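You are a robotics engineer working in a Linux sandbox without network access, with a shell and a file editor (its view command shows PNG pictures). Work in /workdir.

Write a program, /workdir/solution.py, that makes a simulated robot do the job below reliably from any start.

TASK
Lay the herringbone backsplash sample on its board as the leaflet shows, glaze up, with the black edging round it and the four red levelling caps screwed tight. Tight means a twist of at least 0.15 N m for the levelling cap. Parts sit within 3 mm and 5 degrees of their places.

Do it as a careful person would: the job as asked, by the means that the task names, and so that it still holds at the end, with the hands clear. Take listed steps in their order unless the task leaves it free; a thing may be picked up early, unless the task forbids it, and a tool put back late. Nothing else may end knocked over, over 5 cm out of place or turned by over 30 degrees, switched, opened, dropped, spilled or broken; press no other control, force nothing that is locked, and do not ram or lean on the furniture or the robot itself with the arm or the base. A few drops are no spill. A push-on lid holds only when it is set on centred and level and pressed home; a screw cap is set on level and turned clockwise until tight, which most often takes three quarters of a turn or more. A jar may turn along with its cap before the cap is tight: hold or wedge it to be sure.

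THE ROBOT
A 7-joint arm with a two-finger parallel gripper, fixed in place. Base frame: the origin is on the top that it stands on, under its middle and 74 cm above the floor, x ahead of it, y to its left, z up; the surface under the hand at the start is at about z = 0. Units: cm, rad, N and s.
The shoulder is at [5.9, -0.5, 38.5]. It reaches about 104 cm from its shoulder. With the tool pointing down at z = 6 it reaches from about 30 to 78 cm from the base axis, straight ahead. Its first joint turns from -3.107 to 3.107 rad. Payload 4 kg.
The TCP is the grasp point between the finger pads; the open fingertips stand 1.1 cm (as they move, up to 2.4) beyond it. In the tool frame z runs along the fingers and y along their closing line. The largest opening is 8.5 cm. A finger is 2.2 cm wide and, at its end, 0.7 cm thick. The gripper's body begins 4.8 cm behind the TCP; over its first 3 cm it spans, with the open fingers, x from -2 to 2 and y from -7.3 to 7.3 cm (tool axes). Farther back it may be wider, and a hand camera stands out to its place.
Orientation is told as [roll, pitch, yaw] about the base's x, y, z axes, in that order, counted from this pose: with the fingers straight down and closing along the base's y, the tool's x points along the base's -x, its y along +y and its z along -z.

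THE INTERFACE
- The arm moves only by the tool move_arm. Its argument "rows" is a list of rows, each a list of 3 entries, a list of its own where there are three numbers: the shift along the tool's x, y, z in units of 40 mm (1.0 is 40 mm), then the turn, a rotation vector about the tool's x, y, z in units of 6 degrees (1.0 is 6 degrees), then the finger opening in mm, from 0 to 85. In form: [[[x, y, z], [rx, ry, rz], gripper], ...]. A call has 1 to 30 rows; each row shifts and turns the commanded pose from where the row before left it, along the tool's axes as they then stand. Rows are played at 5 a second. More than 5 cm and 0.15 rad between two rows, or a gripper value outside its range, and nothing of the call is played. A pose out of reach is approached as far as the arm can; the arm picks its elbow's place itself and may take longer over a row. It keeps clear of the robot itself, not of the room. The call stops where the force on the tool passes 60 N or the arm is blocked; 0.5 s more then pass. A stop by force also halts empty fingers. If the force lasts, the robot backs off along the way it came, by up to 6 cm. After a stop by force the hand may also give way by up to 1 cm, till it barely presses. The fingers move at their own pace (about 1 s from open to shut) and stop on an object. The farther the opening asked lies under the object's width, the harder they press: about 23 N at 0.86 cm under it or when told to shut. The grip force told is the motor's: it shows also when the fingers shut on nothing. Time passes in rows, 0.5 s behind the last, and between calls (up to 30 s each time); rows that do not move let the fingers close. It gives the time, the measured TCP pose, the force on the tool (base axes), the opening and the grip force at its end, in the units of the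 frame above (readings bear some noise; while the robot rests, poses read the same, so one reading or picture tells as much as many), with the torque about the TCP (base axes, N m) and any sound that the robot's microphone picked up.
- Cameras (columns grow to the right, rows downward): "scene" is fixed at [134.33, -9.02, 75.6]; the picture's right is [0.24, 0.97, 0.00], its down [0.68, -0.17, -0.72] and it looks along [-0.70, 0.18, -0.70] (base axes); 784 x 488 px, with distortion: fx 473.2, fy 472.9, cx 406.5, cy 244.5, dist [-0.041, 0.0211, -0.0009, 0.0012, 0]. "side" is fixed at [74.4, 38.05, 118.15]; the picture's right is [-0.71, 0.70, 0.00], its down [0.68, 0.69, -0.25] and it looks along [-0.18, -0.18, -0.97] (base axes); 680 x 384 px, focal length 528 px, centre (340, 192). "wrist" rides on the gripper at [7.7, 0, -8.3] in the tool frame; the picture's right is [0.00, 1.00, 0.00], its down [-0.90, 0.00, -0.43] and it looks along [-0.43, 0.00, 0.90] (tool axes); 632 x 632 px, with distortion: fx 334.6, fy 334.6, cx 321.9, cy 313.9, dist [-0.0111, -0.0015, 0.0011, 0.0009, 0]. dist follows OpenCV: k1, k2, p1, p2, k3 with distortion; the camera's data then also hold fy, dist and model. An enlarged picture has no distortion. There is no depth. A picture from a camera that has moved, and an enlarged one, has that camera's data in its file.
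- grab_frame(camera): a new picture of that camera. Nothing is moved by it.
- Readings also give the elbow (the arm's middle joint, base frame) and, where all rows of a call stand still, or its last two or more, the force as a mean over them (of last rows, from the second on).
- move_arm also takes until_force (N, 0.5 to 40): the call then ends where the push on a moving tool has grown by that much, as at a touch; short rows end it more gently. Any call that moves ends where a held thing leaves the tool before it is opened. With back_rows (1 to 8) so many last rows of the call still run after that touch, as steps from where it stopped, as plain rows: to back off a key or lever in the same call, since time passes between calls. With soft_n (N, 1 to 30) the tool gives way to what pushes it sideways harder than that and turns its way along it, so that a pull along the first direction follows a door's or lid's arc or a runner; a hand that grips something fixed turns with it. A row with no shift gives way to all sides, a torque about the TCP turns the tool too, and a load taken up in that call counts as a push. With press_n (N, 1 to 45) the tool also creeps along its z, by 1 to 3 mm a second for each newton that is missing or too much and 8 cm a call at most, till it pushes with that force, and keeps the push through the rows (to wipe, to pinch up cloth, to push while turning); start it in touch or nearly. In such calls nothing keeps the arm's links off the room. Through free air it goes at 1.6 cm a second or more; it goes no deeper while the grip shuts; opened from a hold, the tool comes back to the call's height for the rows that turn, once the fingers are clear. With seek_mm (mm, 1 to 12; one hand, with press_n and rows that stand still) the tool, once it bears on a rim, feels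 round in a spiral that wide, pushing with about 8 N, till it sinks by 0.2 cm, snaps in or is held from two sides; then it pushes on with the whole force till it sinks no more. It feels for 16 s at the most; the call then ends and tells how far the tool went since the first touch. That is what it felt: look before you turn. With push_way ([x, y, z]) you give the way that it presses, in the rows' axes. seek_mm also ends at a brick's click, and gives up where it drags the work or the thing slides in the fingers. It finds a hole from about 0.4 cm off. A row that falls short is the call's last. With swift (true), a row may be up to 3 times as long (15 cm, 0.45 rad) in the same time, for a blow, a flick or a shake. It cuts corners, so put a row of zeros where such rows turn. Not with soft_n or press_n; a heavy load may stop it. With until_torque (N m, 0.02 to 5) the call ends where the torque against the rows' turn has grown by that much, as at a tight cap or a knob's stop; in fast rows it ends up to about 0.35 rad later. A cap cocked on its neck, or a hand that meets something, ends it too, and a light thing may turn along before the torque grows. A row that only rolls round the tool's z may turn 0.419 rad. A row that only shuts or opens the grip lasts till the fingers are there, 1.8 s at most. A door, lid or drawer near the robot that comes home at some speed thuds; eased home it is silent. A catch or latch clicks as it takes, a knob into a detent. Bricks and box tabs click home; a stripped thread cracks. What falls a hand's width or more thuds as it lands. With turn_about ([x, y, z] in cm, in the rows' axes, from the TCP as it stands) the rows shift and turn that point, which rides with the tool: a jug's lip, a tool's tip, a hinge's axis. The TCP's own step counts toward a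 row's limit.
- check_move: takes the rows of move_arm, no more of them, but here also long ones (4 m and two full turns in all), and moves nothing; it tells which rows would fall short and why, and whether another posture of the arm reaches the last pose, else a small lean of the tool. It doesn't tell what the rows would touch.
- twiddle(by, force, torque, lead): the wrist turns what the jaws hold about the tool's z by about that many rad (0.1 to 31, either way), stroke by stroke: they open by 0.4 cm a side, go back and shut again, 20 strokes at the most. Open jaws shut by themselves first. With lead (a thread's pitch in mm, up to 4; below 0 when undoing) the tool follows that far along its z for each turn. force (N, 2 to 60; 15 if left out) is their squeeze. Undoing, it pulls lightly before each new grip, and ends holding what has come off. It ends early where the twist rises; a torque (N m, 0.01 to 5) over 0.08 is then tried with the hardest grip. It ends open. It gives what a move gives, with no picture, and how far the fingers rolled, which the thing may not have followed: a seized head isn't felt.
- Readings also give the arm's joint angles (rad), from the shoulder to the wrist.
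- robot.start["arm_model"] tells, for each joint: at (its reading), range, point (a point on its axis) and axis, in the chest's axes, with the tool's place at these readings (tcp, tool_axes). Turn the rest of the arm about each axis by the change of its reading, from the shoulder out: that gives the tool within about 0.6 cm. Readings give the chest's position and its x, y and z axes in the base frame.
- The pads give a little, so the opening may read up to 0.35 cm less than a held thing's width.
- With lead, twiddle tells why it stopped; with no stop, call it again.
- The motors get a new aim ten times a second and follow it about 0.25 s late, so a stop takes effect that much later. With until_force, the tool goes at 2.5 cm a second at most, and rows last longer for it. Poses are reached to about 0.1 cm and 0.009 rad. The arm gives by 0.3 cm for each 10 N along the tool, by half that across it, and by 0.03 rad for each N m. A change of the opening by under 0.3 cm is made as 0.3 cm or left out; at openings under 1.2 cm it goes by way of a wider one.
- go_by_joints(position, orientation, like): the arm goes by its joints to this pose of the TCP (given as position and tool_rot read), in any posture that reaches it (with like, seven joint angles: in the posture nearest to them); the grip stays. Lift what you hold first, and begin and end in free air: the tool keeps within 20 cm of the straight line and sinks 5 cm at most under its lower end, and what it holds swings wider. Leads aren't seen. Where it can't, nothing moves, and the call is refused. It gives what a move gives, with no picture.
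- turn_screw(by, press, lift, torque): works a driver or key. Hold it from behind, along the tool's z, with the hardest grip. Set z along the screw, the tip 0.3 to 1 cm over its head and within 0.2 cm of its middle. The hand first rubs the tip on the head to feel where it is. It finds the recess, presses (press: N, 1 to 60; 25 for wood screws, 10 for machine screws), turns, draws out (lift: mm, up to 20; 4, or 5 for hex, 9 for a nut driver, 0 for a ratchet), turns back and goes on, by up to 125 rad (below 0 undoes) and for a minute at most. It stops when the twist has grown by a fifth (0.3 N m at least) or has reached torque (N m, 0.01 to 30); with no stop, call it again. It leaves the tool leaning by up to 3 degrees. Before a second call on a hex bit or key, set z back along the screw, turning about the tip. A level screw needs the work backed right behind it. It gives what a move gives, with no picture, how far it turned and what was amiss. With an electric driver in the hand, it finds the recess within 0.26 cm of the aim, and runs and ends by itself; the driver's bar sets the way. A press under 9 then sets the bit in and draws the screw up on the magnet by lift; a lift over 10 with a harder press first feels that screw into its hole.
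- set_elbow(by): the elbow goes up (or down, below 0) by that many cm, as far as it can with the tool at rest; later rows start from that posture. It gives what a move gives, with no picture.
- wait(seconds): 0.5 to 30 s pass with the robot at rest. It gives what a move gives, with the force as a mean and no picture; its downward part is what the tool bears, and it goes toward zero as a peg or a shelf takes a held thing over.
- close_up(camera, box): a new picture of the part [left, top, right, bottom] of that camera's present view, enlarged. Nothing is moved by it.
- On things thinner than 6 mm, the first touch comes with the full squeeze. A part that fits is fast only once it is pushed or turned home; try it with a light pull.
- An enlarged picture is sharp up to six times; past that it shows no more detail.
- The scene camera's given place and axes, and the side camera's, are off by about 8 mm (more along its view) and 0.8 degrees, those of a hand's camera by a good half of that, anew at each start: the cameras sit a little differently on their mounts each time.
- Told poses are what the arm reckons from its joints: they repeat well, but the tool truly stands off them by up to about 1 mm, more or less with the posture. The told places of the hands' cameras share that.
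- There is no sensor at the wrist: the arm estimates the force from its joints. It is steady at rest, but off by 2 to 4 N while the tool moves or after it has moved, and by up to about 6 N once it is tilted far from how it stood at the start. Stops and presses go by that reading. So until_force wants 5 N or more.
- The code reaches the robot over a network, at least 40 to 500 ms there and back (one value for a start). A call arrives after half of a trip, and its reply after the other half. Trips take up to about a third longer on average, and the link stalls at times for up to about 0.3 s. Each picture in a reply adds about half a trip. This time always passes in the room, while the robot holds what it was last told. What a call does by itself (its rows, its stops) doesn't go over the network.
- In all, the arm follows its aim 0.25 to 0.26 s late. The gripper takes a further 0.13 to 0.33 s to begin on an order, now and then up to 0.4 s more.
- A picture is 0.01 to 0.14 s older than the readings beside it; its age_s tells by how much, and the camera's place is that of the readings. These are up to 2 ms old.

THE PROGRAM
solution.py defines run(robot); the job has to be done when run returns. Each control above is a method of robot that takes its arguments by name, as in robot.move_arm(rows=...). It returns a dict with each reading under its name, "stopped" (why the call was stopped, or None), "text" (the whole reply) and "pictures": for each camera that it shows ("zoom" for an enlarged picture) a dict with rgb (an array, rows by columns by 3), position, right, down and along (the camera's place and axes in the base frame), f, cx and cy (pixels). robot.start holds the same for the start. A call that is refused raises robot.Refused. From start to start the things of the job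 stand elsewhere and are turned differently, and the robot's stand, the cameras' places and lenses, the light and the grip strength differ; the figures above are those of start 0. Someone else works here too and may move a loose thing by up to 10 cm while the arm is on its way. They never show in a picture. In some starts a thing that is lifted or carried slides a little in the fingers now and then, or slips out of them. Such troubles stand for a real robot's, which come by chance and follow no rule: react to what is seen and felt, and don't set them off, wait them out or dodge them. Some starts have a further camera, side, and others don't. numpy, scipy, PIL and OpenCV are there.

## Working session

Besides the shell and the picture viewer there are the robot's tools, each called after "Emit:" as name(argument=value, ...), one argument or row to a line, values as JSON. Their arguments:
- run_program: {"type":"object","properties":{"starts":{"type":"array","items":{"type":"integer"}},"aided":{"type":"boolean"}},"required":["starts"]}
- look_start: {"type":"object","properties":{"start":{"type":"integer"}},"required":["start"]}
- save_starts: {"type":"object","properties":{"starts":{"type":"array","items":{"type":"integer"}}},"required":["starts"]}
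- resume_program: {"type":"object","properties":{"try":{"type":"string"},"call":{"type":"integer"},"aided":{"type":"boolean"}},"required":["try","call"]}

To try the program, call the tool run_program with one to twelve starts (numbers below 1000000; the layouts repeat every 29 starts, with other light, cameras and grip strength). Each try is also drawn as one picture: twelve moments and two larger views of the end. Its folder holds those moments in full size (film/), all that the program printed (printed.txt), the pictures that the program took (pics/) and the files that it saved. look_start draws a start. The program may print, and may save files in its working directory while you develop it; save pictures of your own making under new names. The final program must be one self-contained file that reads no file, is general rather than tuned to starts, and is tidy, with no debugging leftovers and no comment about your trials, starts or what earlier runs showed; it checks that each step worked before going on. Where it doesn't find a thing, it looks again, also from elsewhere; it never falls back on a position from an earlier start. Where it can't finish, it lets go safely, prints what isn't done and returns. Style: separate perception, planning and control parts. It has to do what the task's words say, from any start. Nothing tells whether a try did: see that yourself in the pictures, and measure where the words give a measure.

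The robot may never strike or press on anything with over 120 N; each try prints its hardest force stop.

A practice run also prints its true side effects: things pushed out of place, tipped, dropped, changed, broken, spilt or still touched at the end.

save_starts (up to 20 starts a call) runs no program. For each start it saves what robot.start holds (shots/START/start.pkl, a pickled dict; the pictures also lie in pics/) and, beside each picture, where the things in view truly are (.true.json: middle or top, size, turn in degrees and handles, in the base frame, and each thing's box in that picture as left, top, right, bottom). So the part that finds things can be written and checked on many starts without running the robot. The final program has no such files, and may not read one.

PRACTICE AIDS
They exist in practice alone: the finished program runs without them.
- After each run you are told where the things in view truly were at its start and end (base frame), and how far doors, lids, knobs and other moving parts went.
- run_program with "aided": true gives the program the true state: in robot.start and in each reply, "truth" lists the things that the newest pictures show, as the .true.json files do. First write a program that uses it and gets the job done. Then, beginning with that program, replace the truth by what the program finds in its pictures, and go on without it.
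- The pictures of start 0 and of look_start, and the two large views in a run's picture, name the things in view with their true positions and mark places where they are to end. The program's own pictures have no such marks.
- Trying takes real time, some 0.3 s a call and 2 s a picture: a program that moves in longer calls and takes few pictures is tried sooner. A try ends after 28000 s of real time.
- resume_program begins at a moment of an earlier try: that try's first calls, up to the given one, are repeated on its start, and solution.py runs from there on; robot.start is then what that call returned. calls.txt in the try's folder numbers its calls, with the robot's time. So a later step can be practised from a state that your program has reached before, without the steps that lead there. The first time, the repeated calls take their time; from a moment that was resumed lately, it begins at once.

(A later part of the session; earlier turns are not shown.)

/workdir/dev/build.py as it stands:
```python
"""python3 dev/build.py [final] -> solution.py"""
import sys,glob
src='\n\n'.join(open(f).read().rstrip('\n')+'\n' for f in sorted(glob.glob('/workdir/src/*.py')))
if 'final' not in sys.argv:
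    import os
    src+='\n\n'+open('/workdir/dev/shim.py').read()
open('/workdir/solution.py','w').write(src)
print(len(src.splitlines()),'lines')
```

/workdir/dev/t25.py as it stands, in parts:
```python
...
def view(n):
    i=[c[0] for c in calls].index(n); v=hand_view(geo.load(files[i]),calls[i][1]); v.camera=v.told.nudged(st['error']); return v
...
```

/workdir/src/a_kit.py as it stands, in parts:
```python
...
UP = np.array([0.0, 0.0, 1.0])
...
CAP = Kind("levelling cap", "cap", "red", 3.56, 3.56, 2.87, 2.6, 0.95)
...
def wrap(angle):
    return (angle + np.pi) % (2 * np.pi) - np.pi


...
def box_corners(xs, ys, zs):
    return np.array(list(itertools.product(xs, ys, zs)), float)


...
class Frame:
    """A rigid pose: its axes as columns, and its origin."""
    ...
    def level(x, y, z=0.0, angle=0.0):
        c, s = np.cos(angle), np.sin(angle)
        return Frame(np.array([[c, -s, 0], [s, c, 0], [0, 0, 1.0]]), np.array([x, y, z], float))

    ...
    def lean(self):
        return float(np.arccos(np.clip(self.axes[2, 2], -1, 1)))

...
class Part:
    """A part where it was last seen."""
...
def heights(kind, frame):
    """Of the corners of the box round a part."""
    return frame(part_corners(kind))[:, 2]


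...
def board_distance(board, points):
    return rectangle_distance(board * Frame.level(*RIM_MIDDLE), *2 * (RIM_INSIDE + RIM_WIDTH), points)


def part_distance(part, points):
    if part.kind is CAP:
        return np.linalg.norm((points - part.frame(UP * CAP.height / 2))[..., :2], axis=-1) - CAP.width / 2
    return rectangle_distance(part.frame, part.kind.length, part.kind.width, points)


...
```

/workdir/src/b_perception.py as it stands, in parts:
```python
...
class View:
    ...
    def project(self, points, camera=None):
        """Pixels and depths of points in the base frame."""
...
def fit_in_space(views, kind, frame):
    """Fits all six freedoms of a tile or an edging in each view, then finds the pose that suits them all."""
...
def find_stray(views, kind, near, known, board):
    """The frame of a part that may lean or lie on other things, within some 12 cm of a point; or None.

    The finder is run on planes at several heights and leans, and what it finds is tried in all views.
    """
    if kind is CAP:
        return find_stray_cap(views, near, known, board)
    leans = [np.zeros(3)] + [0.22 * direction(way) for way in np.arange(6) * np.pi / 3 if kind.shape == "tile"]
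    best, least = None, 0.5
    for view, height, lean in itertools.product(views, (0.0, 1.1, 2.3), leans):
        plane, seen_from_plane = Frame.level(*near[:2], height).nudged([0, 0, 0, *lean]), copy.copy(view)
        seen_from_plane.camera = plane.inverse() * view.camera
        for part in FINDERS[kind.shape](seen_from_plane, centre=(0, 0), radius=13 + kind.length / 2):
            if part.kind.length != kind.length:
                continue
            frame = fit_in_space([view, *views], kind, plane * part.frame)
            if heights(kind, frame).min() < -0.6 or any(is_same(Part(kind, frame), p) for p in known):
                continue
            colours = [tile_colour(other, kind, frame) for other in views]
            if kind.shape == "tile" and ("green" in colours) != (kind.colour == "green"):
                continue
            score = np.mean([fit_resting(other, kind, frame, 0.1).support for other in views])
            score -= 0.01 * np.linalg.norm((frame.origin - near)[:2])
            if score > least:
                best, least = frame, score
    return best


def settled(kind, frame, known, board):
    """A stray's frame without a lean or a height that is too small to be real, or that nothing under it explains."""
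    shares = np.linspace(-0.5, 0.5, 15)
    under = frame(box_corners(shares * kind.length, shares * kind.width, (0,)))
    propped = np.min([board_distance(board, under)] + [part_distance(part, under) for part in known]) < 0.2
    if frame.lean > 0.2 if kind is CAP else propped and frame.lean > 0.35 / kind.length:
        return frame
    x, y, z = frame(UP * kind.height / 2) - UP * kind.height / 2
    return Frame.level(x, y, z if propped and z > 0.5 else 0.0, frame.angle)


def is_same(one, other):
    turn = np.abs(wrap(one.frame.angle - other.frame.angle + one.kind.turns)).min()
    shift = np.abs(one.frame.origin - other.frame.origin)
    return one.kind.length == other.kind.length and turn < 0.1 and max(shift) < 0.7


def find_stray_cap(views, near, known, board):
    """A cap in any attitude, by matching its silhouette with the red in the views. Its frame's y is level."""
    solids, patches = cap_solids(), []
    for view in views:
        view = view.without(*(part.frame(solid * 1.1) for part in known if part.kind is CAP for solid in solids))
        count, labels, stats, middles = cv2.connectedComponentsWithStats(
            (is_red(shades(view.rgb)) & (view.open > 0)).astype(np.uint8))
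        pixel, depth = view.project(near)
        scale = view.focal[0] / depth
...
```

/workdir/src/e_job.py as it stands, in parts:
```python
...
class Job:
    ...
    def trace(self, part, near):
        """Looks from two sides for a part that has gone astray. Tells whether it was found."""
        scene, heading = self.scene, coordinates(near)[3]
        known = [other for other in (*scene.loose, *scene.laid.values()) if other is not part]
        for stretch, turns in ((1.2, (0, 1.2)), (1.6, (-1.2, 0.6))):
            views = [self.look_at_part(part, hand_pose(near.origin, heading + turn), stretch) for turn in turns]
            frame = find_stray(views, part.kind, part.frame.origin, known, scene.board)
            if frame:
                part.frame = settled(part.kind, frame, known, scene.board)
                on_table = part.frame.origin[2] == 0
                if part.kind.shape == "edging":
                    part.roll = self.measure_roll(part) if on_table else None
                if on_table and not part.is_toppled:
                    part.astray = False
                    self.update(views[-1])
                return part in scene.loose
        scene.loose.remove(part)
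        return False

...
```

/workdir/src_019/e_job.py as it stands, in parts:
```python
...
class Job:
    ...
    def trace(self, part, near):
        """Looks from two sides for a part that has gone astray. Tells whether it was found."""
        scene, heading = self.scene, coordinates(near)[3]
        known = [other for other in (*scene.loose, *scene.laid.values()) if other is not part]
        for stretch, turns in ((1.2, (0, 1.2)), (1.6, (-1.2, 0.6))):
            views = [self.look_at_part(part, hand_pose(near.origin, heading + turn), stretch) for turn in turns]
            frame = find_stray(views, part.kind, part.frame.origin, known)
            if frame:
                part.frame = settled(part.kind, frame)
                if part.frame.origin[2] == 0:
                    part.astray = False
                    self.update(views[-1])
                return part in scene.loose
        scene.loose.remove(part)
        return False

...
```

View /workdir/runs/028_start2914/film.png

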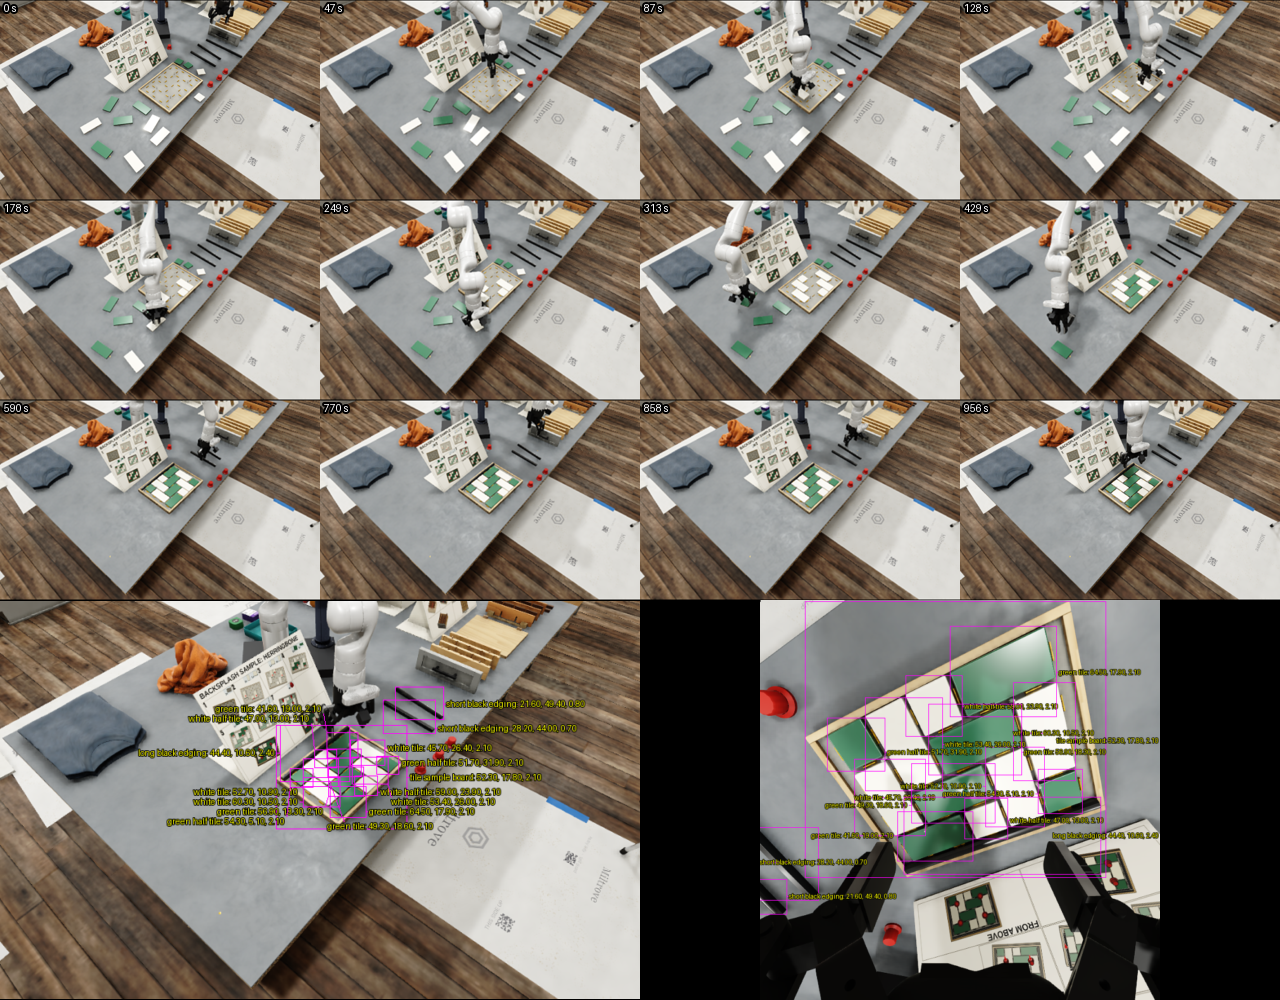

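```bash
cd /workdir && python3 - <<'EOF'
def sub(path,old,new):
    s=open(path).read(); assert s.count(old)==1,(path,old,s.count(old)); open(path,'w').write(s.replace(old,new))
sub('src/b_perception.py','''            if part.kind.length != kind.length:
                continue
            frame = fit_in_space([view, *views], kind, plane * part.frame)
            if heights(kind, frame).min() < -0.6 or any(is_same(Part(kind, frame), p) for p in known):
                continue
''','''            frame = plane * part.frame
            if part.kind.length != kind.length or any(looks_same(view, Part(kind, frame), p) for p in known):
                continue
            if is_propped(kind, frame, known, board):
                frame = fit_in_space([view, *views], kind, frame)
            elif height or lean.any():
                continue
            if heights(kind, frame).min() < -0.6:
                continue
''')
s=open('src/b_perception.py').read()
a=s.index('def settled('); b=s.index('def find_stray_cap(')
s=s[:a]+'''def is_propped(kind, frame, known, board):
    """Whether a part reaches over the board or over a known part, so that it need not lie flat on the table."""
    shares = np.linspace(-0.5, 0.5, 15)
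    under = frame(box_corners(shares * kind.length, shares * kind.width, (0,)))
    gap = np.min([board_distance(board, under)] + [part_distance(part, under) for part in known])
    return gap < (-0.2 if kind.shape == "edging" else 0.3)


def looks_same(view, one, other):
    """Whether two parts would cover each other in a view."""
    turn = np.abs(wrap(one.frame.angle - other.frame.angle + one.kind.turns)).min()
    pixels, depths = view.project([part.frame(UP * part.kind.height) for part in (one, other)])
    shift = np.linalg.norm(pixels[0] - pixels[1]) * depths[0] / view.focal[0]
    return one.kind.length == other.kind.length and turn < 0.1 and shift < 0.8


def settled(kind, frame):
    """A stray's frame without the lean and the height above the table that are too small to be real."""
    if frame.lean > (0.2 if kind is CAP else 0.35 / kind.length):
        return frame
    x, y, z = frame(UP * kind.height / 2) - UP * kind.height / 2
    return Frame.level(x, y, z if z > 0.5 else 0.0, frame.angle)


'''+s[b:]
open('src/b_perception.py','w').write(s)
sub('src/e_job.py','settled(part.kind, frame, known, scene.board)','settled(part.kind, frame)')
EOF
grep -n "is_same" src/*.py dev/*.py; head -30 dev/t25.py dev/t26.py dev/t27.py | cut -c1-200; grep -c "find_stray" runs/*/log.txt | grep -v ":0"
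```

```text
==> dev/t25.py <==
from lib import *
import re
run='020_start2908'; d=f'/workdir/runs/{run}'
board,leaf,loose,st=stock('019_start2908')
L=open(d+'/log.txt').read().split('\n')
calls=[(int(m[1]),float(m[2])) for m in re.finditer(r'#(\d+) pic wrist w([\d.]+)','\n'.join(L))]
files=sorted(glob.glob(d+'/pics/*_wrist.png'),key=lambda f:int(os.path.basename(f).split('_')[0]))[-len(calls):]
def view(n):
    i=[c[0] for c in calls].index(n); v=hand_view(geo.load(files[i]),calls[i][1]); v.camera=v.told.nudged(st['error']); return v
pics=[];near=None;k=0
for l in L:
    m=re.search(r'#(\d+) pic wrist',l)
    if m: pics.append(int(m[1]))
    if '= find_stray' in l:
        p=np.array([float(x) for x in re.findall(r'-?\d+\.\d+',l)[:3]])
        t=time.time(); f=find_stray_cap([view(n) for n in pics[-2:]],p,[],board)
        print(pics[-2:],l.strip()[17:],'=>',f and (f.origin.round(2),round(f.lean,2)),'%.1fs'%(time.time()-t)); k+=1
        if k>17: break

==> dev/t26.py <==
from lib import *
run='022_start2908'; d=f'/workdir/runs/{run}'
board,leaf,loose,st=stock('019_start2908')
L=open(d+'/log.txt').read()
calls=[(int(m[1]),float(m[2])) for m in re.finditer(r'#(\d+) pic wrist w([\d.]+)',L)]
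files=sorted(glob.glob(d+'/pics/*_wrist.png'),key=lambda f:int(os.path.basename(f).split('_')[0]))[-len(calls):]
ns=[c[0] for c in calls]; print([n for n in ns if 160<n<210])
ims=[cv2.imread(files[ns.index(n)]) for n in [n for n in ns if 160<n<210] [1:2]+[n for n in ns if 182<n<190]+[n for n in ns if 204<n<209][:1]]
ims=[(255*(i/255.)**0.6).astype(np.uint8) for i in ims[:4]]
cv2.imwrite('/workdir/pics/edg.png',np.vstack([np.hstack(ims[:2]),np.hstack(ims[2:4])]))

==> dev/t27.py <==
from lib import *
def crop(v,fr,L=21.5):
    x,y=np.meshgrid(np.linspace(-L/2-1.5,L/2+1.5,1200),np.linspace(-1.8,1.8,170))
    c,_=v.sample(fr(np.stack([x,y,0*x+1.2],-1)))
    return (255*(np.clip(c,0,255)/255)**.55).astype(np.uint8)[...,::-1]
rows=[]
for run,ns,fr in (('023_start2914',(318,324),Frame.level(29,43,0,np.radians(40))),('023_start2914',(329,336),Frame.level(28.02,44.07,0,np.radians(40.7))),('023_start2917',(379,386),Frame.level(34.85,3
    V=run_views(run)
    for n in [n for n in V.ns if ns[0]<n<ns[1]][-2:]:
        im=crop(V[n],fr).copy(); cv2.putText(im,f'{run} {n} '+str(fr.local(V[n].camera.origin).round(0)),(5,15),0,.5,(0,0,255),1); rows.append(im)
cv2.imwrite('/workdir/pics/edg.png',np.vstack(rows))
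runs/015_start1170/log.txt:1
runs/015_start1180/log.txt:5
runs/017_start2031/log.txt:3
runs/017_start2040/log.txt:4
runs/017_start2052/log.txt:10
runs/017_start2055/log.txt:1
runs/018_start2904/log.txt:3
runs/018_start2905/log.txt:2
runs/019_start2909/log.txt:1
runs/019_start2910/log.txt:4
runs/019_start2911/log.txt:1
runs/020_start2908/log.txt:25
runs/021_start2908/log.txt:4
runs/022_start2908/log.txt:7
runs/023_start2914/log.txt:1
runs/023_start2917/log.txt:5
runs/023_start2918/log.txt:1
runs/023_start2919/log.txt:1
runs/024_start2917/log.txt:20
runs/025_start2917/log.txt:13
runs/026_start2917/log.txt:4
runs/027_start2917/log.txt:4
runs/028_start2914/log.txt:12
```

```bash
cd /workdir && ls dev && cat dev/scenario.json && python3 dev/build.py && wc -l solution.py src/*.py
```

```text
__pycache__
a.txt
b.txt
base.py
brief.py
build.py
extra.py
extra_drop.py
fitboard.py
fitcap.py
fitleaf.py
geo.py
held.py
leaf0.npy
leafs.pkl
lib.py
m1.png
m2.png
mont.py
o.png
rolls.py
scenario.json
scenes0.png
scenes1.png
scenes2.png
scenes3.png
scenes4.png
shim.py
show.sh
t1.py
t10.py
t11.py
t12.py
t13.py
t14.py
t15.py
t16.pkl
t16.py
t17.py
t18.py
t19.py
t2.py
t20.py
t21.py
t22.py
t23.py
t24.py
t25.py
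t26.py
t27.py
t28.py
t29.py
t3.py
t30.py
t4.py
t5.py
t6.py
t7.py
t8.py
t9.py
truth.py
x0.npy
{"base":"023_start2914","laid":13,"upto":15,"strays":[[28.02,44.07,40.7]],"faults":{},"rolls":["flip"]}
2415 lines
  2415 solution.py
   254 src/a_kit.py
   790 src/b_perception.py
   606 src/c_planning.py
   197 src/d_control.py
   483 src/e_job.py
  4745 total
```

```bash
cd /workdir && cat src/a_kit.py && cat dev/extra.py
```

```text
"""Lays the herringbone backsplash sample: twelve tiles, three edgings and four levelling caps.

Lengths are in cm, angles in rad, forces in N. The parts of this file, in order: the kit, perception,
planning, control, and the job that ties them together.
"""
import copy
import itertools
from contextlib import suppress
from dataclasses import dataclass, field, replace

import cv2
import numpy as np
from scipy.optimize import least_squares, minimize
from scipy.sparse import csr_matrix
from scipy.sparse.csgraph import dijkstra
from scipy.spatial import cKDTree
from scipy.spatial.transform import Rotation

# ======================================================================================================
# The kit, the leaflet's steps and the hand's measures
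# ======================================================================================================

UP = np.array([0.0, 0.0, 1.0])
QUARTER = np.pi / 2


@dataclass(frozen=True)
class Kind:
    """A sort of part. Its own x runs along its length; its origin is the middle of its underside."""
    name: str
    shape: str
    colour: str
    length: float
    width: float
    height: float
    grip_width: float
    grip_height: float  # of the fingertips above the underside

    @property
    def turns(self):
        """The turns about the vertical that leave it looking the same."""
        count = 12 if self.shape == "cap" else 4 if self.length == self.width else 2
        return 2 * np.pi * np.arange(count) / count


WHITE = Kind("white tile", "tile", "white", 10.3, 4.9, 1.0, 4.9, 0.3)
GREEN = Kind("green tile", "tile", "green", 10.3, 4.9, 1.0, 4.9, 0.3)
WHITE_HALF = Kind("white half tile", "tile", "white", 4.9, 4.9, 1.0, 4.9, 0.3)
GREEN_HALF = Kind("green half tile", "tile", "green", 4.9, 4.9, 1.0, 4.9, 0.3)
LONG_EDGING = Kind("long edging", "edging", "black", 30.3, 1.4, 1.5, 1.4, 0.35)
SHORT_EDGING = Kind("short edging", "edging", "black", 21.5, 1.4, 1.5, 1.4, 0.35)
CAP = Kind("levelling cap", "cap", "red", 3.56, 3.56, 2.87, 2.6, 0.95)
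TILES = (WHITE, GREEN, WHITE_HALF, GREEN_HALF)

GLAZE_FOOT = 0.36  # how far down a tile's sides the glaze reaches
EDGING_SHOULDER = 1.15  # the height at which the contour of its rounded top shows
EDGING_PROFILE = ((0.7, 0), (0.7, 1.0), (0.495, 1.354), (0, 1.5), (-0.495, 1.354), (-0.7, 1.0), (-0.7, 0))
EDGING_ROLLS = np.radians([0, 90, -90, 120, -120, 163.6, -163.6])  # with which it lies on one of its faces
CAP_FLANGE = 0.5
CAP_LEAD_MM = 1.5
CAP_TIGHT = 0.15  # N m

# The board's frame has its origin in the middle of the tiled field, and y toward the long edging.
PITCH = 5.4
BED = 1.6
TILE_TOP = BED + 1.0
RIM_TOP = 2.2
RIM_WIDTH = 0.9
RIM_INSIDE = np.array([15.21, 11.56])  # half sizes
RIM_MIDDLE = np.array([0.0, 0.95])
SPACER_HEIGHT = 1.9  # of a spacer's middle; its top is level with the rim's
SPACER_RADIUS = 0.9
STUD_TOP, STUD_RADIUS = 4.2, 0.25
STUDS = np.array([[-1.5, 1], [1.5, 1], [-1.5, -1], [1.5, -1]]) * PITCH


@dataclass(frozen=True)
class Place:
    """Where a part belongs, in the board's frame."""
    kind: Kind
    x: float
    y: float
    angle: float = 0.0

    def __str__(self):
        return f"{self.kind.name} at ({self.x:.1f}, {self.y:.1f}) on the board"


def cell(kind, column, row):
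    """A tile's place; columns count from the left, rows from the long edging. White tiles lie across."""
    return Place(kind, (column - 2) * PITCH, (1.5 - row) * PITCH, QUARTER if kind is WHITE else 0.0)


LEAFLET_STEPS = (
    (cell(WHITE, 0, 1.5), cell(WHITE, 3, 2.5), cell(WHITE_HALF, 2, 3)),
    (cell(WHITE, 1, 0.5), cell(WHITE, 4, 1.5), cell(WHITE_HALF, 2, 0)),
    (cell(GREEN, 0.5, 3), cell(GREEN, 1.5, 2), cell(GREEN_HALF, 4, 3)),
    (cell(GREEN, 2.5, 1), cell(GREEN, 3.5, 0), cell(GREEN_HALF, 0, 0)),
    (Place(LONG_EDGING, 0, 11.75), Place(SHORT_EDGING, -14.45, 0.22, QUARTER),
     Place(SHORT_EDGING, 14.45, 0.22, QUARTER)),
    tuple(Place(CAP, x, y) for x, y in STUDS),
)
PLACES = tuple(itertools.chain(*LEAFLET_STEPS))


def spacer_places():
    """A spacer sits on each cell edge that no tile spans, save along the side without edging."""
    spanned = [(p.x, p.y) for p in PLACES if p.kind in (WHITE, GREEN)]
    edges = [((c - 2.5) * PITCH, (1.5 - r) * PITCH) for r in range(4) for c in range(6)]
    edges += [((c - 2) * PITCH, (2 - r) * PITCH) for r in range(4) for c in range(5)]
    return np.array([(*e, SPACER_HEIGHT) for e in edges if not any(np.allclose(e, s) for s in spanned)])


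SPACERS = spacer_places()

# The leaflet is an A3 sheet that leans back on a stand. Its print, from the middle of its lower edge:
# middle across and up, width, height, darkness.
SHEET_WIDTH, SHEET_HEIGHT, SHEET_LEAN, STAND_DEPTH = 42.0, 29.7, np.radians(30), 19.0
SHEET_PRINT = ((-0.3, 28.3, 38.5, 1.5, 0.5), (-15.1, 21.3, 7.4, 5.2, 0.65), (-5.1, 21.4, 7.4, 5.2, 0.2),
               (5.1, 21.4, 7.4, 5.2, 0.2), (15.1, 21.4, 7.4, 5.2, 0.35), (-15.1, 12.6, 7.4, 5.2, 0.4),
               (-5.1, 12.6, 7.4, 5.2, 0.45), (5.1, 12.6, 7.4, 5.2, 0.45), (-10.1, 4.6, 9.2, 6.4, 0.75),
               (10.1, 4.5, 9.0, 6.9, 0.75))

WIDEST = 8.5
FINGER_WIDTH, FINGER_THICKNESS = 2.2, 0.7


def fingertip(opening):
    """How far the fingertips stand beyond the TCP; their links swing on an arc as they open."""
    return np.sqrt(5.715 ** 2 - (opening / 2 - 0.55) ** 2) - 3.295


def wrap(angle):
    return (angle + np.pi) % (2 * np.pi) - np.pi


def direction(angle):
    return np.array([np.cos(angle), np.sin(angle), 0.0])


def box_corners(xs, ys, zs):
    return np.array(list(itertools.product(xs, ys, zs)), float)


@dataclass(frozen=True, eq=False)
class Frame:
    """A rigid pose: its axes as columns, and its origin."""
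    axes: np.ndarray
    origin: np.ndarray

    @staticmethod
    def level(x, y, z=0.0, angle=0.0):
        c, s = np.cos(angle), np.sin(angle)
        return Frame(np.array([[c, -s, 0], [s, c, 0], [0, 0, 1.0]]), np.array([x, y, z], float))

    @property
    def angle(self):
        return float(np.arctan2(-self.axes[0, 1], self.axes[1, 1]))

    @property
    def lean(self):
        return float(np.arccos(np.clip(self.axes[2, 2], -1, 1)))

    def __call__(self, points):
        return np.asarray(points, float) @ self.axes.T + self.origin

    def __mul__(self, other):
        return Frame(self.axes @ other.axes, self(other.origin))

    def local(self, points):
        return (np.asarray(points, float) - self.origin) @ self.axes

    def inverse(self):
        return Frame(self.axes.T, -self.origin @ self.axes)

    def nudged(self, change):
        """Shifted along, then turned about, its own axes: x, y, z and a rotation vector."""
        return self * Frame(Rotation.from_rotvec(change[3:]).as_matrix(), np.array(change[:3], float))


@dataclass(eq=False)
class Part:
    """A part where it was last seen."""
    kind: Kind
    frame: Frame
    score: float = 1.0  # how sure the sighting is; 0 once a view has not shown it there
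    astray: bool = False  # it fell or missed its place, so it may lean or lie on other things
    failures: int = 0  # of attempts to move it
    roll: float = 0.0  # of an edging about its length, which its frame leaves out; None if it is not known

    @property
    def is_toppled(self):
        return self.frame.lean > 0.1 if self.kind is CAP else self.roll != 0

    @property
    def is_upturned(self):
        return self.kind is CAP and self.frame.lean > 2.4

    @property
    def grip_width(self):
        """An upturned cap is taken by its flange, a rolled edging askew."""
        return CAP.width if self.is_upturned else self.kind.grip_width + 0.3 * (self.roll != 0)


def place_frame(board, place):
    return board * Frame.level(place.x, place.y, TILE_TOP if place.kind is CAP else BED, place.angle)


def part_corners(kind, margin=0.0):
    x, y = kind.length / 2 + margin, kind.width / 2 + margin
    return box_corners((-x, x), (-y, y), (0, kind.height))


def heights(kind, frame):
    """Of the corners of the box round a part."""
    return frame(part_corners(kind))[:, 2]


def rectangle_distance(frame, length, width, points):
    """Signed distance in plan from a rectangle about the frame's origin; below 0 inside."""
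    excess = np.abs(frame.local(points)[..., :2]) - (length / 2, width / 2)
    return np.linalg.norm(np.maximum(excess, 0), axis=-1) + np.minimum(excess.max(axis=-1), 0)


def board_distance(board, points):
    return rectangle_distance(board * Frame.level(*RIM_MIDDLE), *2 * (RIM_INSIDE + RIM_WIDTH), points)


def part_distance(part, points):
    if part.kind is CAP:
        return np.linalg.norm((points - part.frame(UP * CAP.height / 2))[..., :2], axis=-1) - CAP.width / 2
    return rectangle_distance(part.frame, part.kind.length, part.kind.width, points)


def cap_solids():
    """Points round a cap's flange, and round its body."""
    ring = np.array([direction(angle) for angle in np.linspace(0, 2 * np.pi, 20, endpoint=False)])
    return [np.vstack([ring * diameter / 2 + UP * z for z in ends])
            for diameter, ends in ((CAP.width, (0, CAP_FLANGE)), (CAP.grip_width, (CAP_FLANGE, CAP.height)))]


def edging_section(roll):
    """Points round an edging's section, at x = 0, as it lies with that roll."""
    points = Rotation.from_rotvec([roll, 0, 0]).apply([(0, y, z) for y, z in EDGING_PROFILE])
    return points - [0, (points[:, 1].min() + points[:, 1].max()) / 2, points[:, 2].min()]


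def stand_corners(leaflet):
    """The leaflet's frame has its origin under the sheet's lower edge, and x toward the reader."""
    section = ((0, 0), (-SHEET_HEIGHT * np.sin(SHEET_LEAN), SHEET_HEIGHT * np.cos(SHEET_LEAN) + 0.2),
               (-STAND_DEPTH, 0))
    return leaflet([(x, y, z) for y in (-SHEET_WIDTH / 2, SHEET_WIDTH / 2) for x, z in section])


# dev only: resume harness with staged drops
import json as _js, glob as _gl, re as _re
_S=_js.load(open('/workdir/dev/scenario.json'))
_count=[0]
_hover0=Job.hover
def _drop(self):
    arm=self.arm; o=arm.opening
    arm.set_fingers(arm.width+1.5); arm.robot.wait(seconds=0.5); 
    _say('DROP at',_f(arm.pose))
    arm.move(raised(arm.aim,2.5)); arm.set_fingers(o)
    raise Hindered('staged drop')
def _hover(self,move):
    q=_S['faults'].get(str(PLACES.index(move.place))) if move.place else None
    f=q.pop(0) if q else None
    if f:
        arm=self.arm
        if f[0]=='lift': arm.move(raised(arm.aim,f[1]),stride=1.2); _drop(self)
        if f[0]=='way':
            self.lift(); goal=self.over_goal(move,self.scene.travel_height())
            a,b=coordinates(arm.aim),coordinates(goal); c=a+f[1]*(b-a)
            self.travel(hand_pose(c[:3]+np.array(f[2] if len(f)>2 else [0,0,0]),*c[3:])); _drop(self)
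        if f[0]=='off':
            r=_hover0(self,move); move.goal=move.goal*Frame.level(*f[1]); return r
    return _hover0(self,move)
Job.hover=_hover
class _Proxy:
    def __init__(s,r,start): s._r=r; s.start=start
    def __getattr__(s,k): return getattr(s._r,k)
def run(robot):
    base='/workdir/runs/'+_S['base']
    st=_pk.load(open(sorted(_gl.glob(base+'/stock*.pkl'))[0],'rb'))
    start=dict(_pk.load(open('/workdir/shots/%d/start.pkl'%(int(_S['base'].split('start')[1])%29),'rb')))
    model={k:start[k] for k in ('arm_model','chest axes','chest position')}
    r=robot.wait(seconds=0.5); g=robot.grab_frame(camera='wrist')
    start={**r,**model,'pictures':g['pictures']}
    job=Job(_Proxy(robot,start)); job.arm.camera_error=st['error']
    board=Frame(**st['board']); job.scene=Scene(board,Frame(**st['leaflet'])); job.planner=Planner(job.linkage,job.scene)
    for p in PLACES[:_S['laid']]: job.scene.laid[p]=Part(p.kind,place_frame(board,p))
    v=job.look_at_board(); job.rim_error=board.inverse()*fit_board(v,board,0.4).frame
    job.take_stock(job.sweep(0))
    for x,y,a in _S.get('strays',[]):
        job.scene.loose=[p for p in job.scene.loose if not(p.kind.shape=='edging' and np.linalg.norm(p.frame.origin[:2]-[x,y])<3)]+[Part(SHORT_EDGING,Frame.level(x,y,BED,np.radians(a)),astray=True)]
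    try:
        for place in PLACES[_S['laid']:_S.get('upto',99)]:
            job.lay(place)
            if place.kind is CAP or place is PLACES[14]: job.inspect()
    except TROUBLES as trouble:
        print(f"Stopped: {trouble}")
    job.withdraw()
    for place in job.undone():
        print(f"Not done: {place}")
_mr0=Job.measure_roll
def _mr(self,e):
    r=_mr0(self,e); q=_S.get('rolls')
    if q:
        v=q.pop(0)
        if v is not None: _say('FAKED roll',str(v)); return -r if v=='flip' else v
    return r
Job.measure_roll=_mr
if _S.get('snap'):
    _snap=[False]; _do1=Arm._do; _carry1=Job.carry
    def _do2(self,control,**k):
        r=_do1(self,control,**k)
        if _snap[0] and control=='move_arm':
            from PIL import Image
            Image.fromarray(np.asarray(self.robot.grab_frame(camera='wrist')['pictures']['wrist']['rgb'],np.uint8)).save('snap%03d.png'%_n[0])
        return r
    def _carry2(self,move):
        _snap[0]=is_askew(move.hold)
        try: return _carry1(self,move)
        finally: _snap[0]=False
    Arm._do=_do2; Job.carry=_carry2
if _S.get('attempts'): ATTEMPTS=_S['attempts']
```

Emit:
resume_program(
  try="023_start2914",
  call=335,
)

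```text
start 2914: the program crashed; ended at 884 s after 163 calls; force stops 0; side effects: none; picture: runs/029_start2914/film.png
truly, at the start (base frame, cm): tile sample board middle [52.3, 17.8, 2.1], turned 132.0 degrees; white half tile middle [62.6, 33.4, 0.5], turned -140.0 degrees; white tile middle [85.3, 8.1, 0.5], turned -47.0 degrees; white tile middle [97.2, -5.2, 0.5], turned -144.0 degrees; white tile middle [77.5, 4.3, 0.5], turned 148.0 degrees; white tile middle [75.6, -28.0, 0.5], turned 122.0 degrees; white half tile middle [41.7, 38.9, 0.5], turned -176.0 degrees; green tile middle [62.2, -18.4, 0.5], turned 154.0 degrees; green half tile middle [34.7, 31.5, 0.5], turned 125.0 degrees; green tile middle [89.7, -21.0, 0.5], turned 52.0 degrees; green tile middle [66.5, -0.6, 0.5], turned 46.0 degrees; green half tile middle [30.4, 25.9, 0.5], turned 141.0 degrees; green tile middle [74.0, -11.0, 0.5], turned 93.0 degrees; short black edging middle [29.0, 43.0, 0.8], turned 130.0 degrees; short black edging middle [21.6, 49.1, 0.8], turned 125.0 degrees; long black edging middle [18.7, 60.8, 0.8], turned 133.0 degrees
truly, at the end (base frame, cm): tile sample board middle [52.3, 17.8, 2.1], turned 132.0 degrees; white half tile middle [59.0, 23.9, 2.1], turned -138.0 degrees; white tile middle [52.7, 10.9, 2.1], turned 43.0 degrees; white tile middle [45.7, 26.4, 2.1], turned -137.0 degrees; white tile middle [60.3, 10.5, 2.1], turned -138.0 degrees; white tile middle [53.4, 26.0, 2.1], turned -138.0 degrees; white half tile middle [47.0, 13.0, 2.1], turned -139.0 degrees; green tile middle [64.5, 17.9, 2.1], turned 132.0 degrees; green half tile middle [51.7, 31.9, 2.1], turned 133.0 degrees; green tile middle [41.6, 19.0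, 2.1], turned -47.0 degrees; green tile middle [56.9, 18.3, 2.1], turned -48.0 degrees; green half tile middle [54.3, 5.1, 2.1], turned 132.0 degrees; green tile middle [49.3, 18.6, 2.1], turned 133.0 degrees; short black edging middle [28.7, 43.5, 0.7], turned -48.0 degrees; short black edging middle [21.6, 49.1, 0.8], turned 125.0 degrees; long black edging middle [44.4, 10.6, 2.4], turned 42.0 degrees
Traceback (most recent call last):
  File "<string>", line 45, in run
  File "solution.py", line 2363, in w
    try: r=fn(*a,**k)
           ~~^^^^^^^^
  File "solution.py", line 2280, in lay
    if self.trace(stray, self.arm.aim):
       ~~~~~~~~~~^^^^^^^^^^^^^^^^^^^^^
  File "solution.py", line 2360, in w
    txt=name+' '+(' '.join(map(_f,a)) if args else '')
                  ~~~~~~~~^^^^^^^^^^^
  File "solution.py", line 2345, in _f
    if isinstance(v,Part): return v.kind.name+_f(v.frame)+'*'*v.astray
                                                          ~~~^~~~~~~~~
TypeError: can't multiply sequence by non-int of type 'numpy.bool'
```

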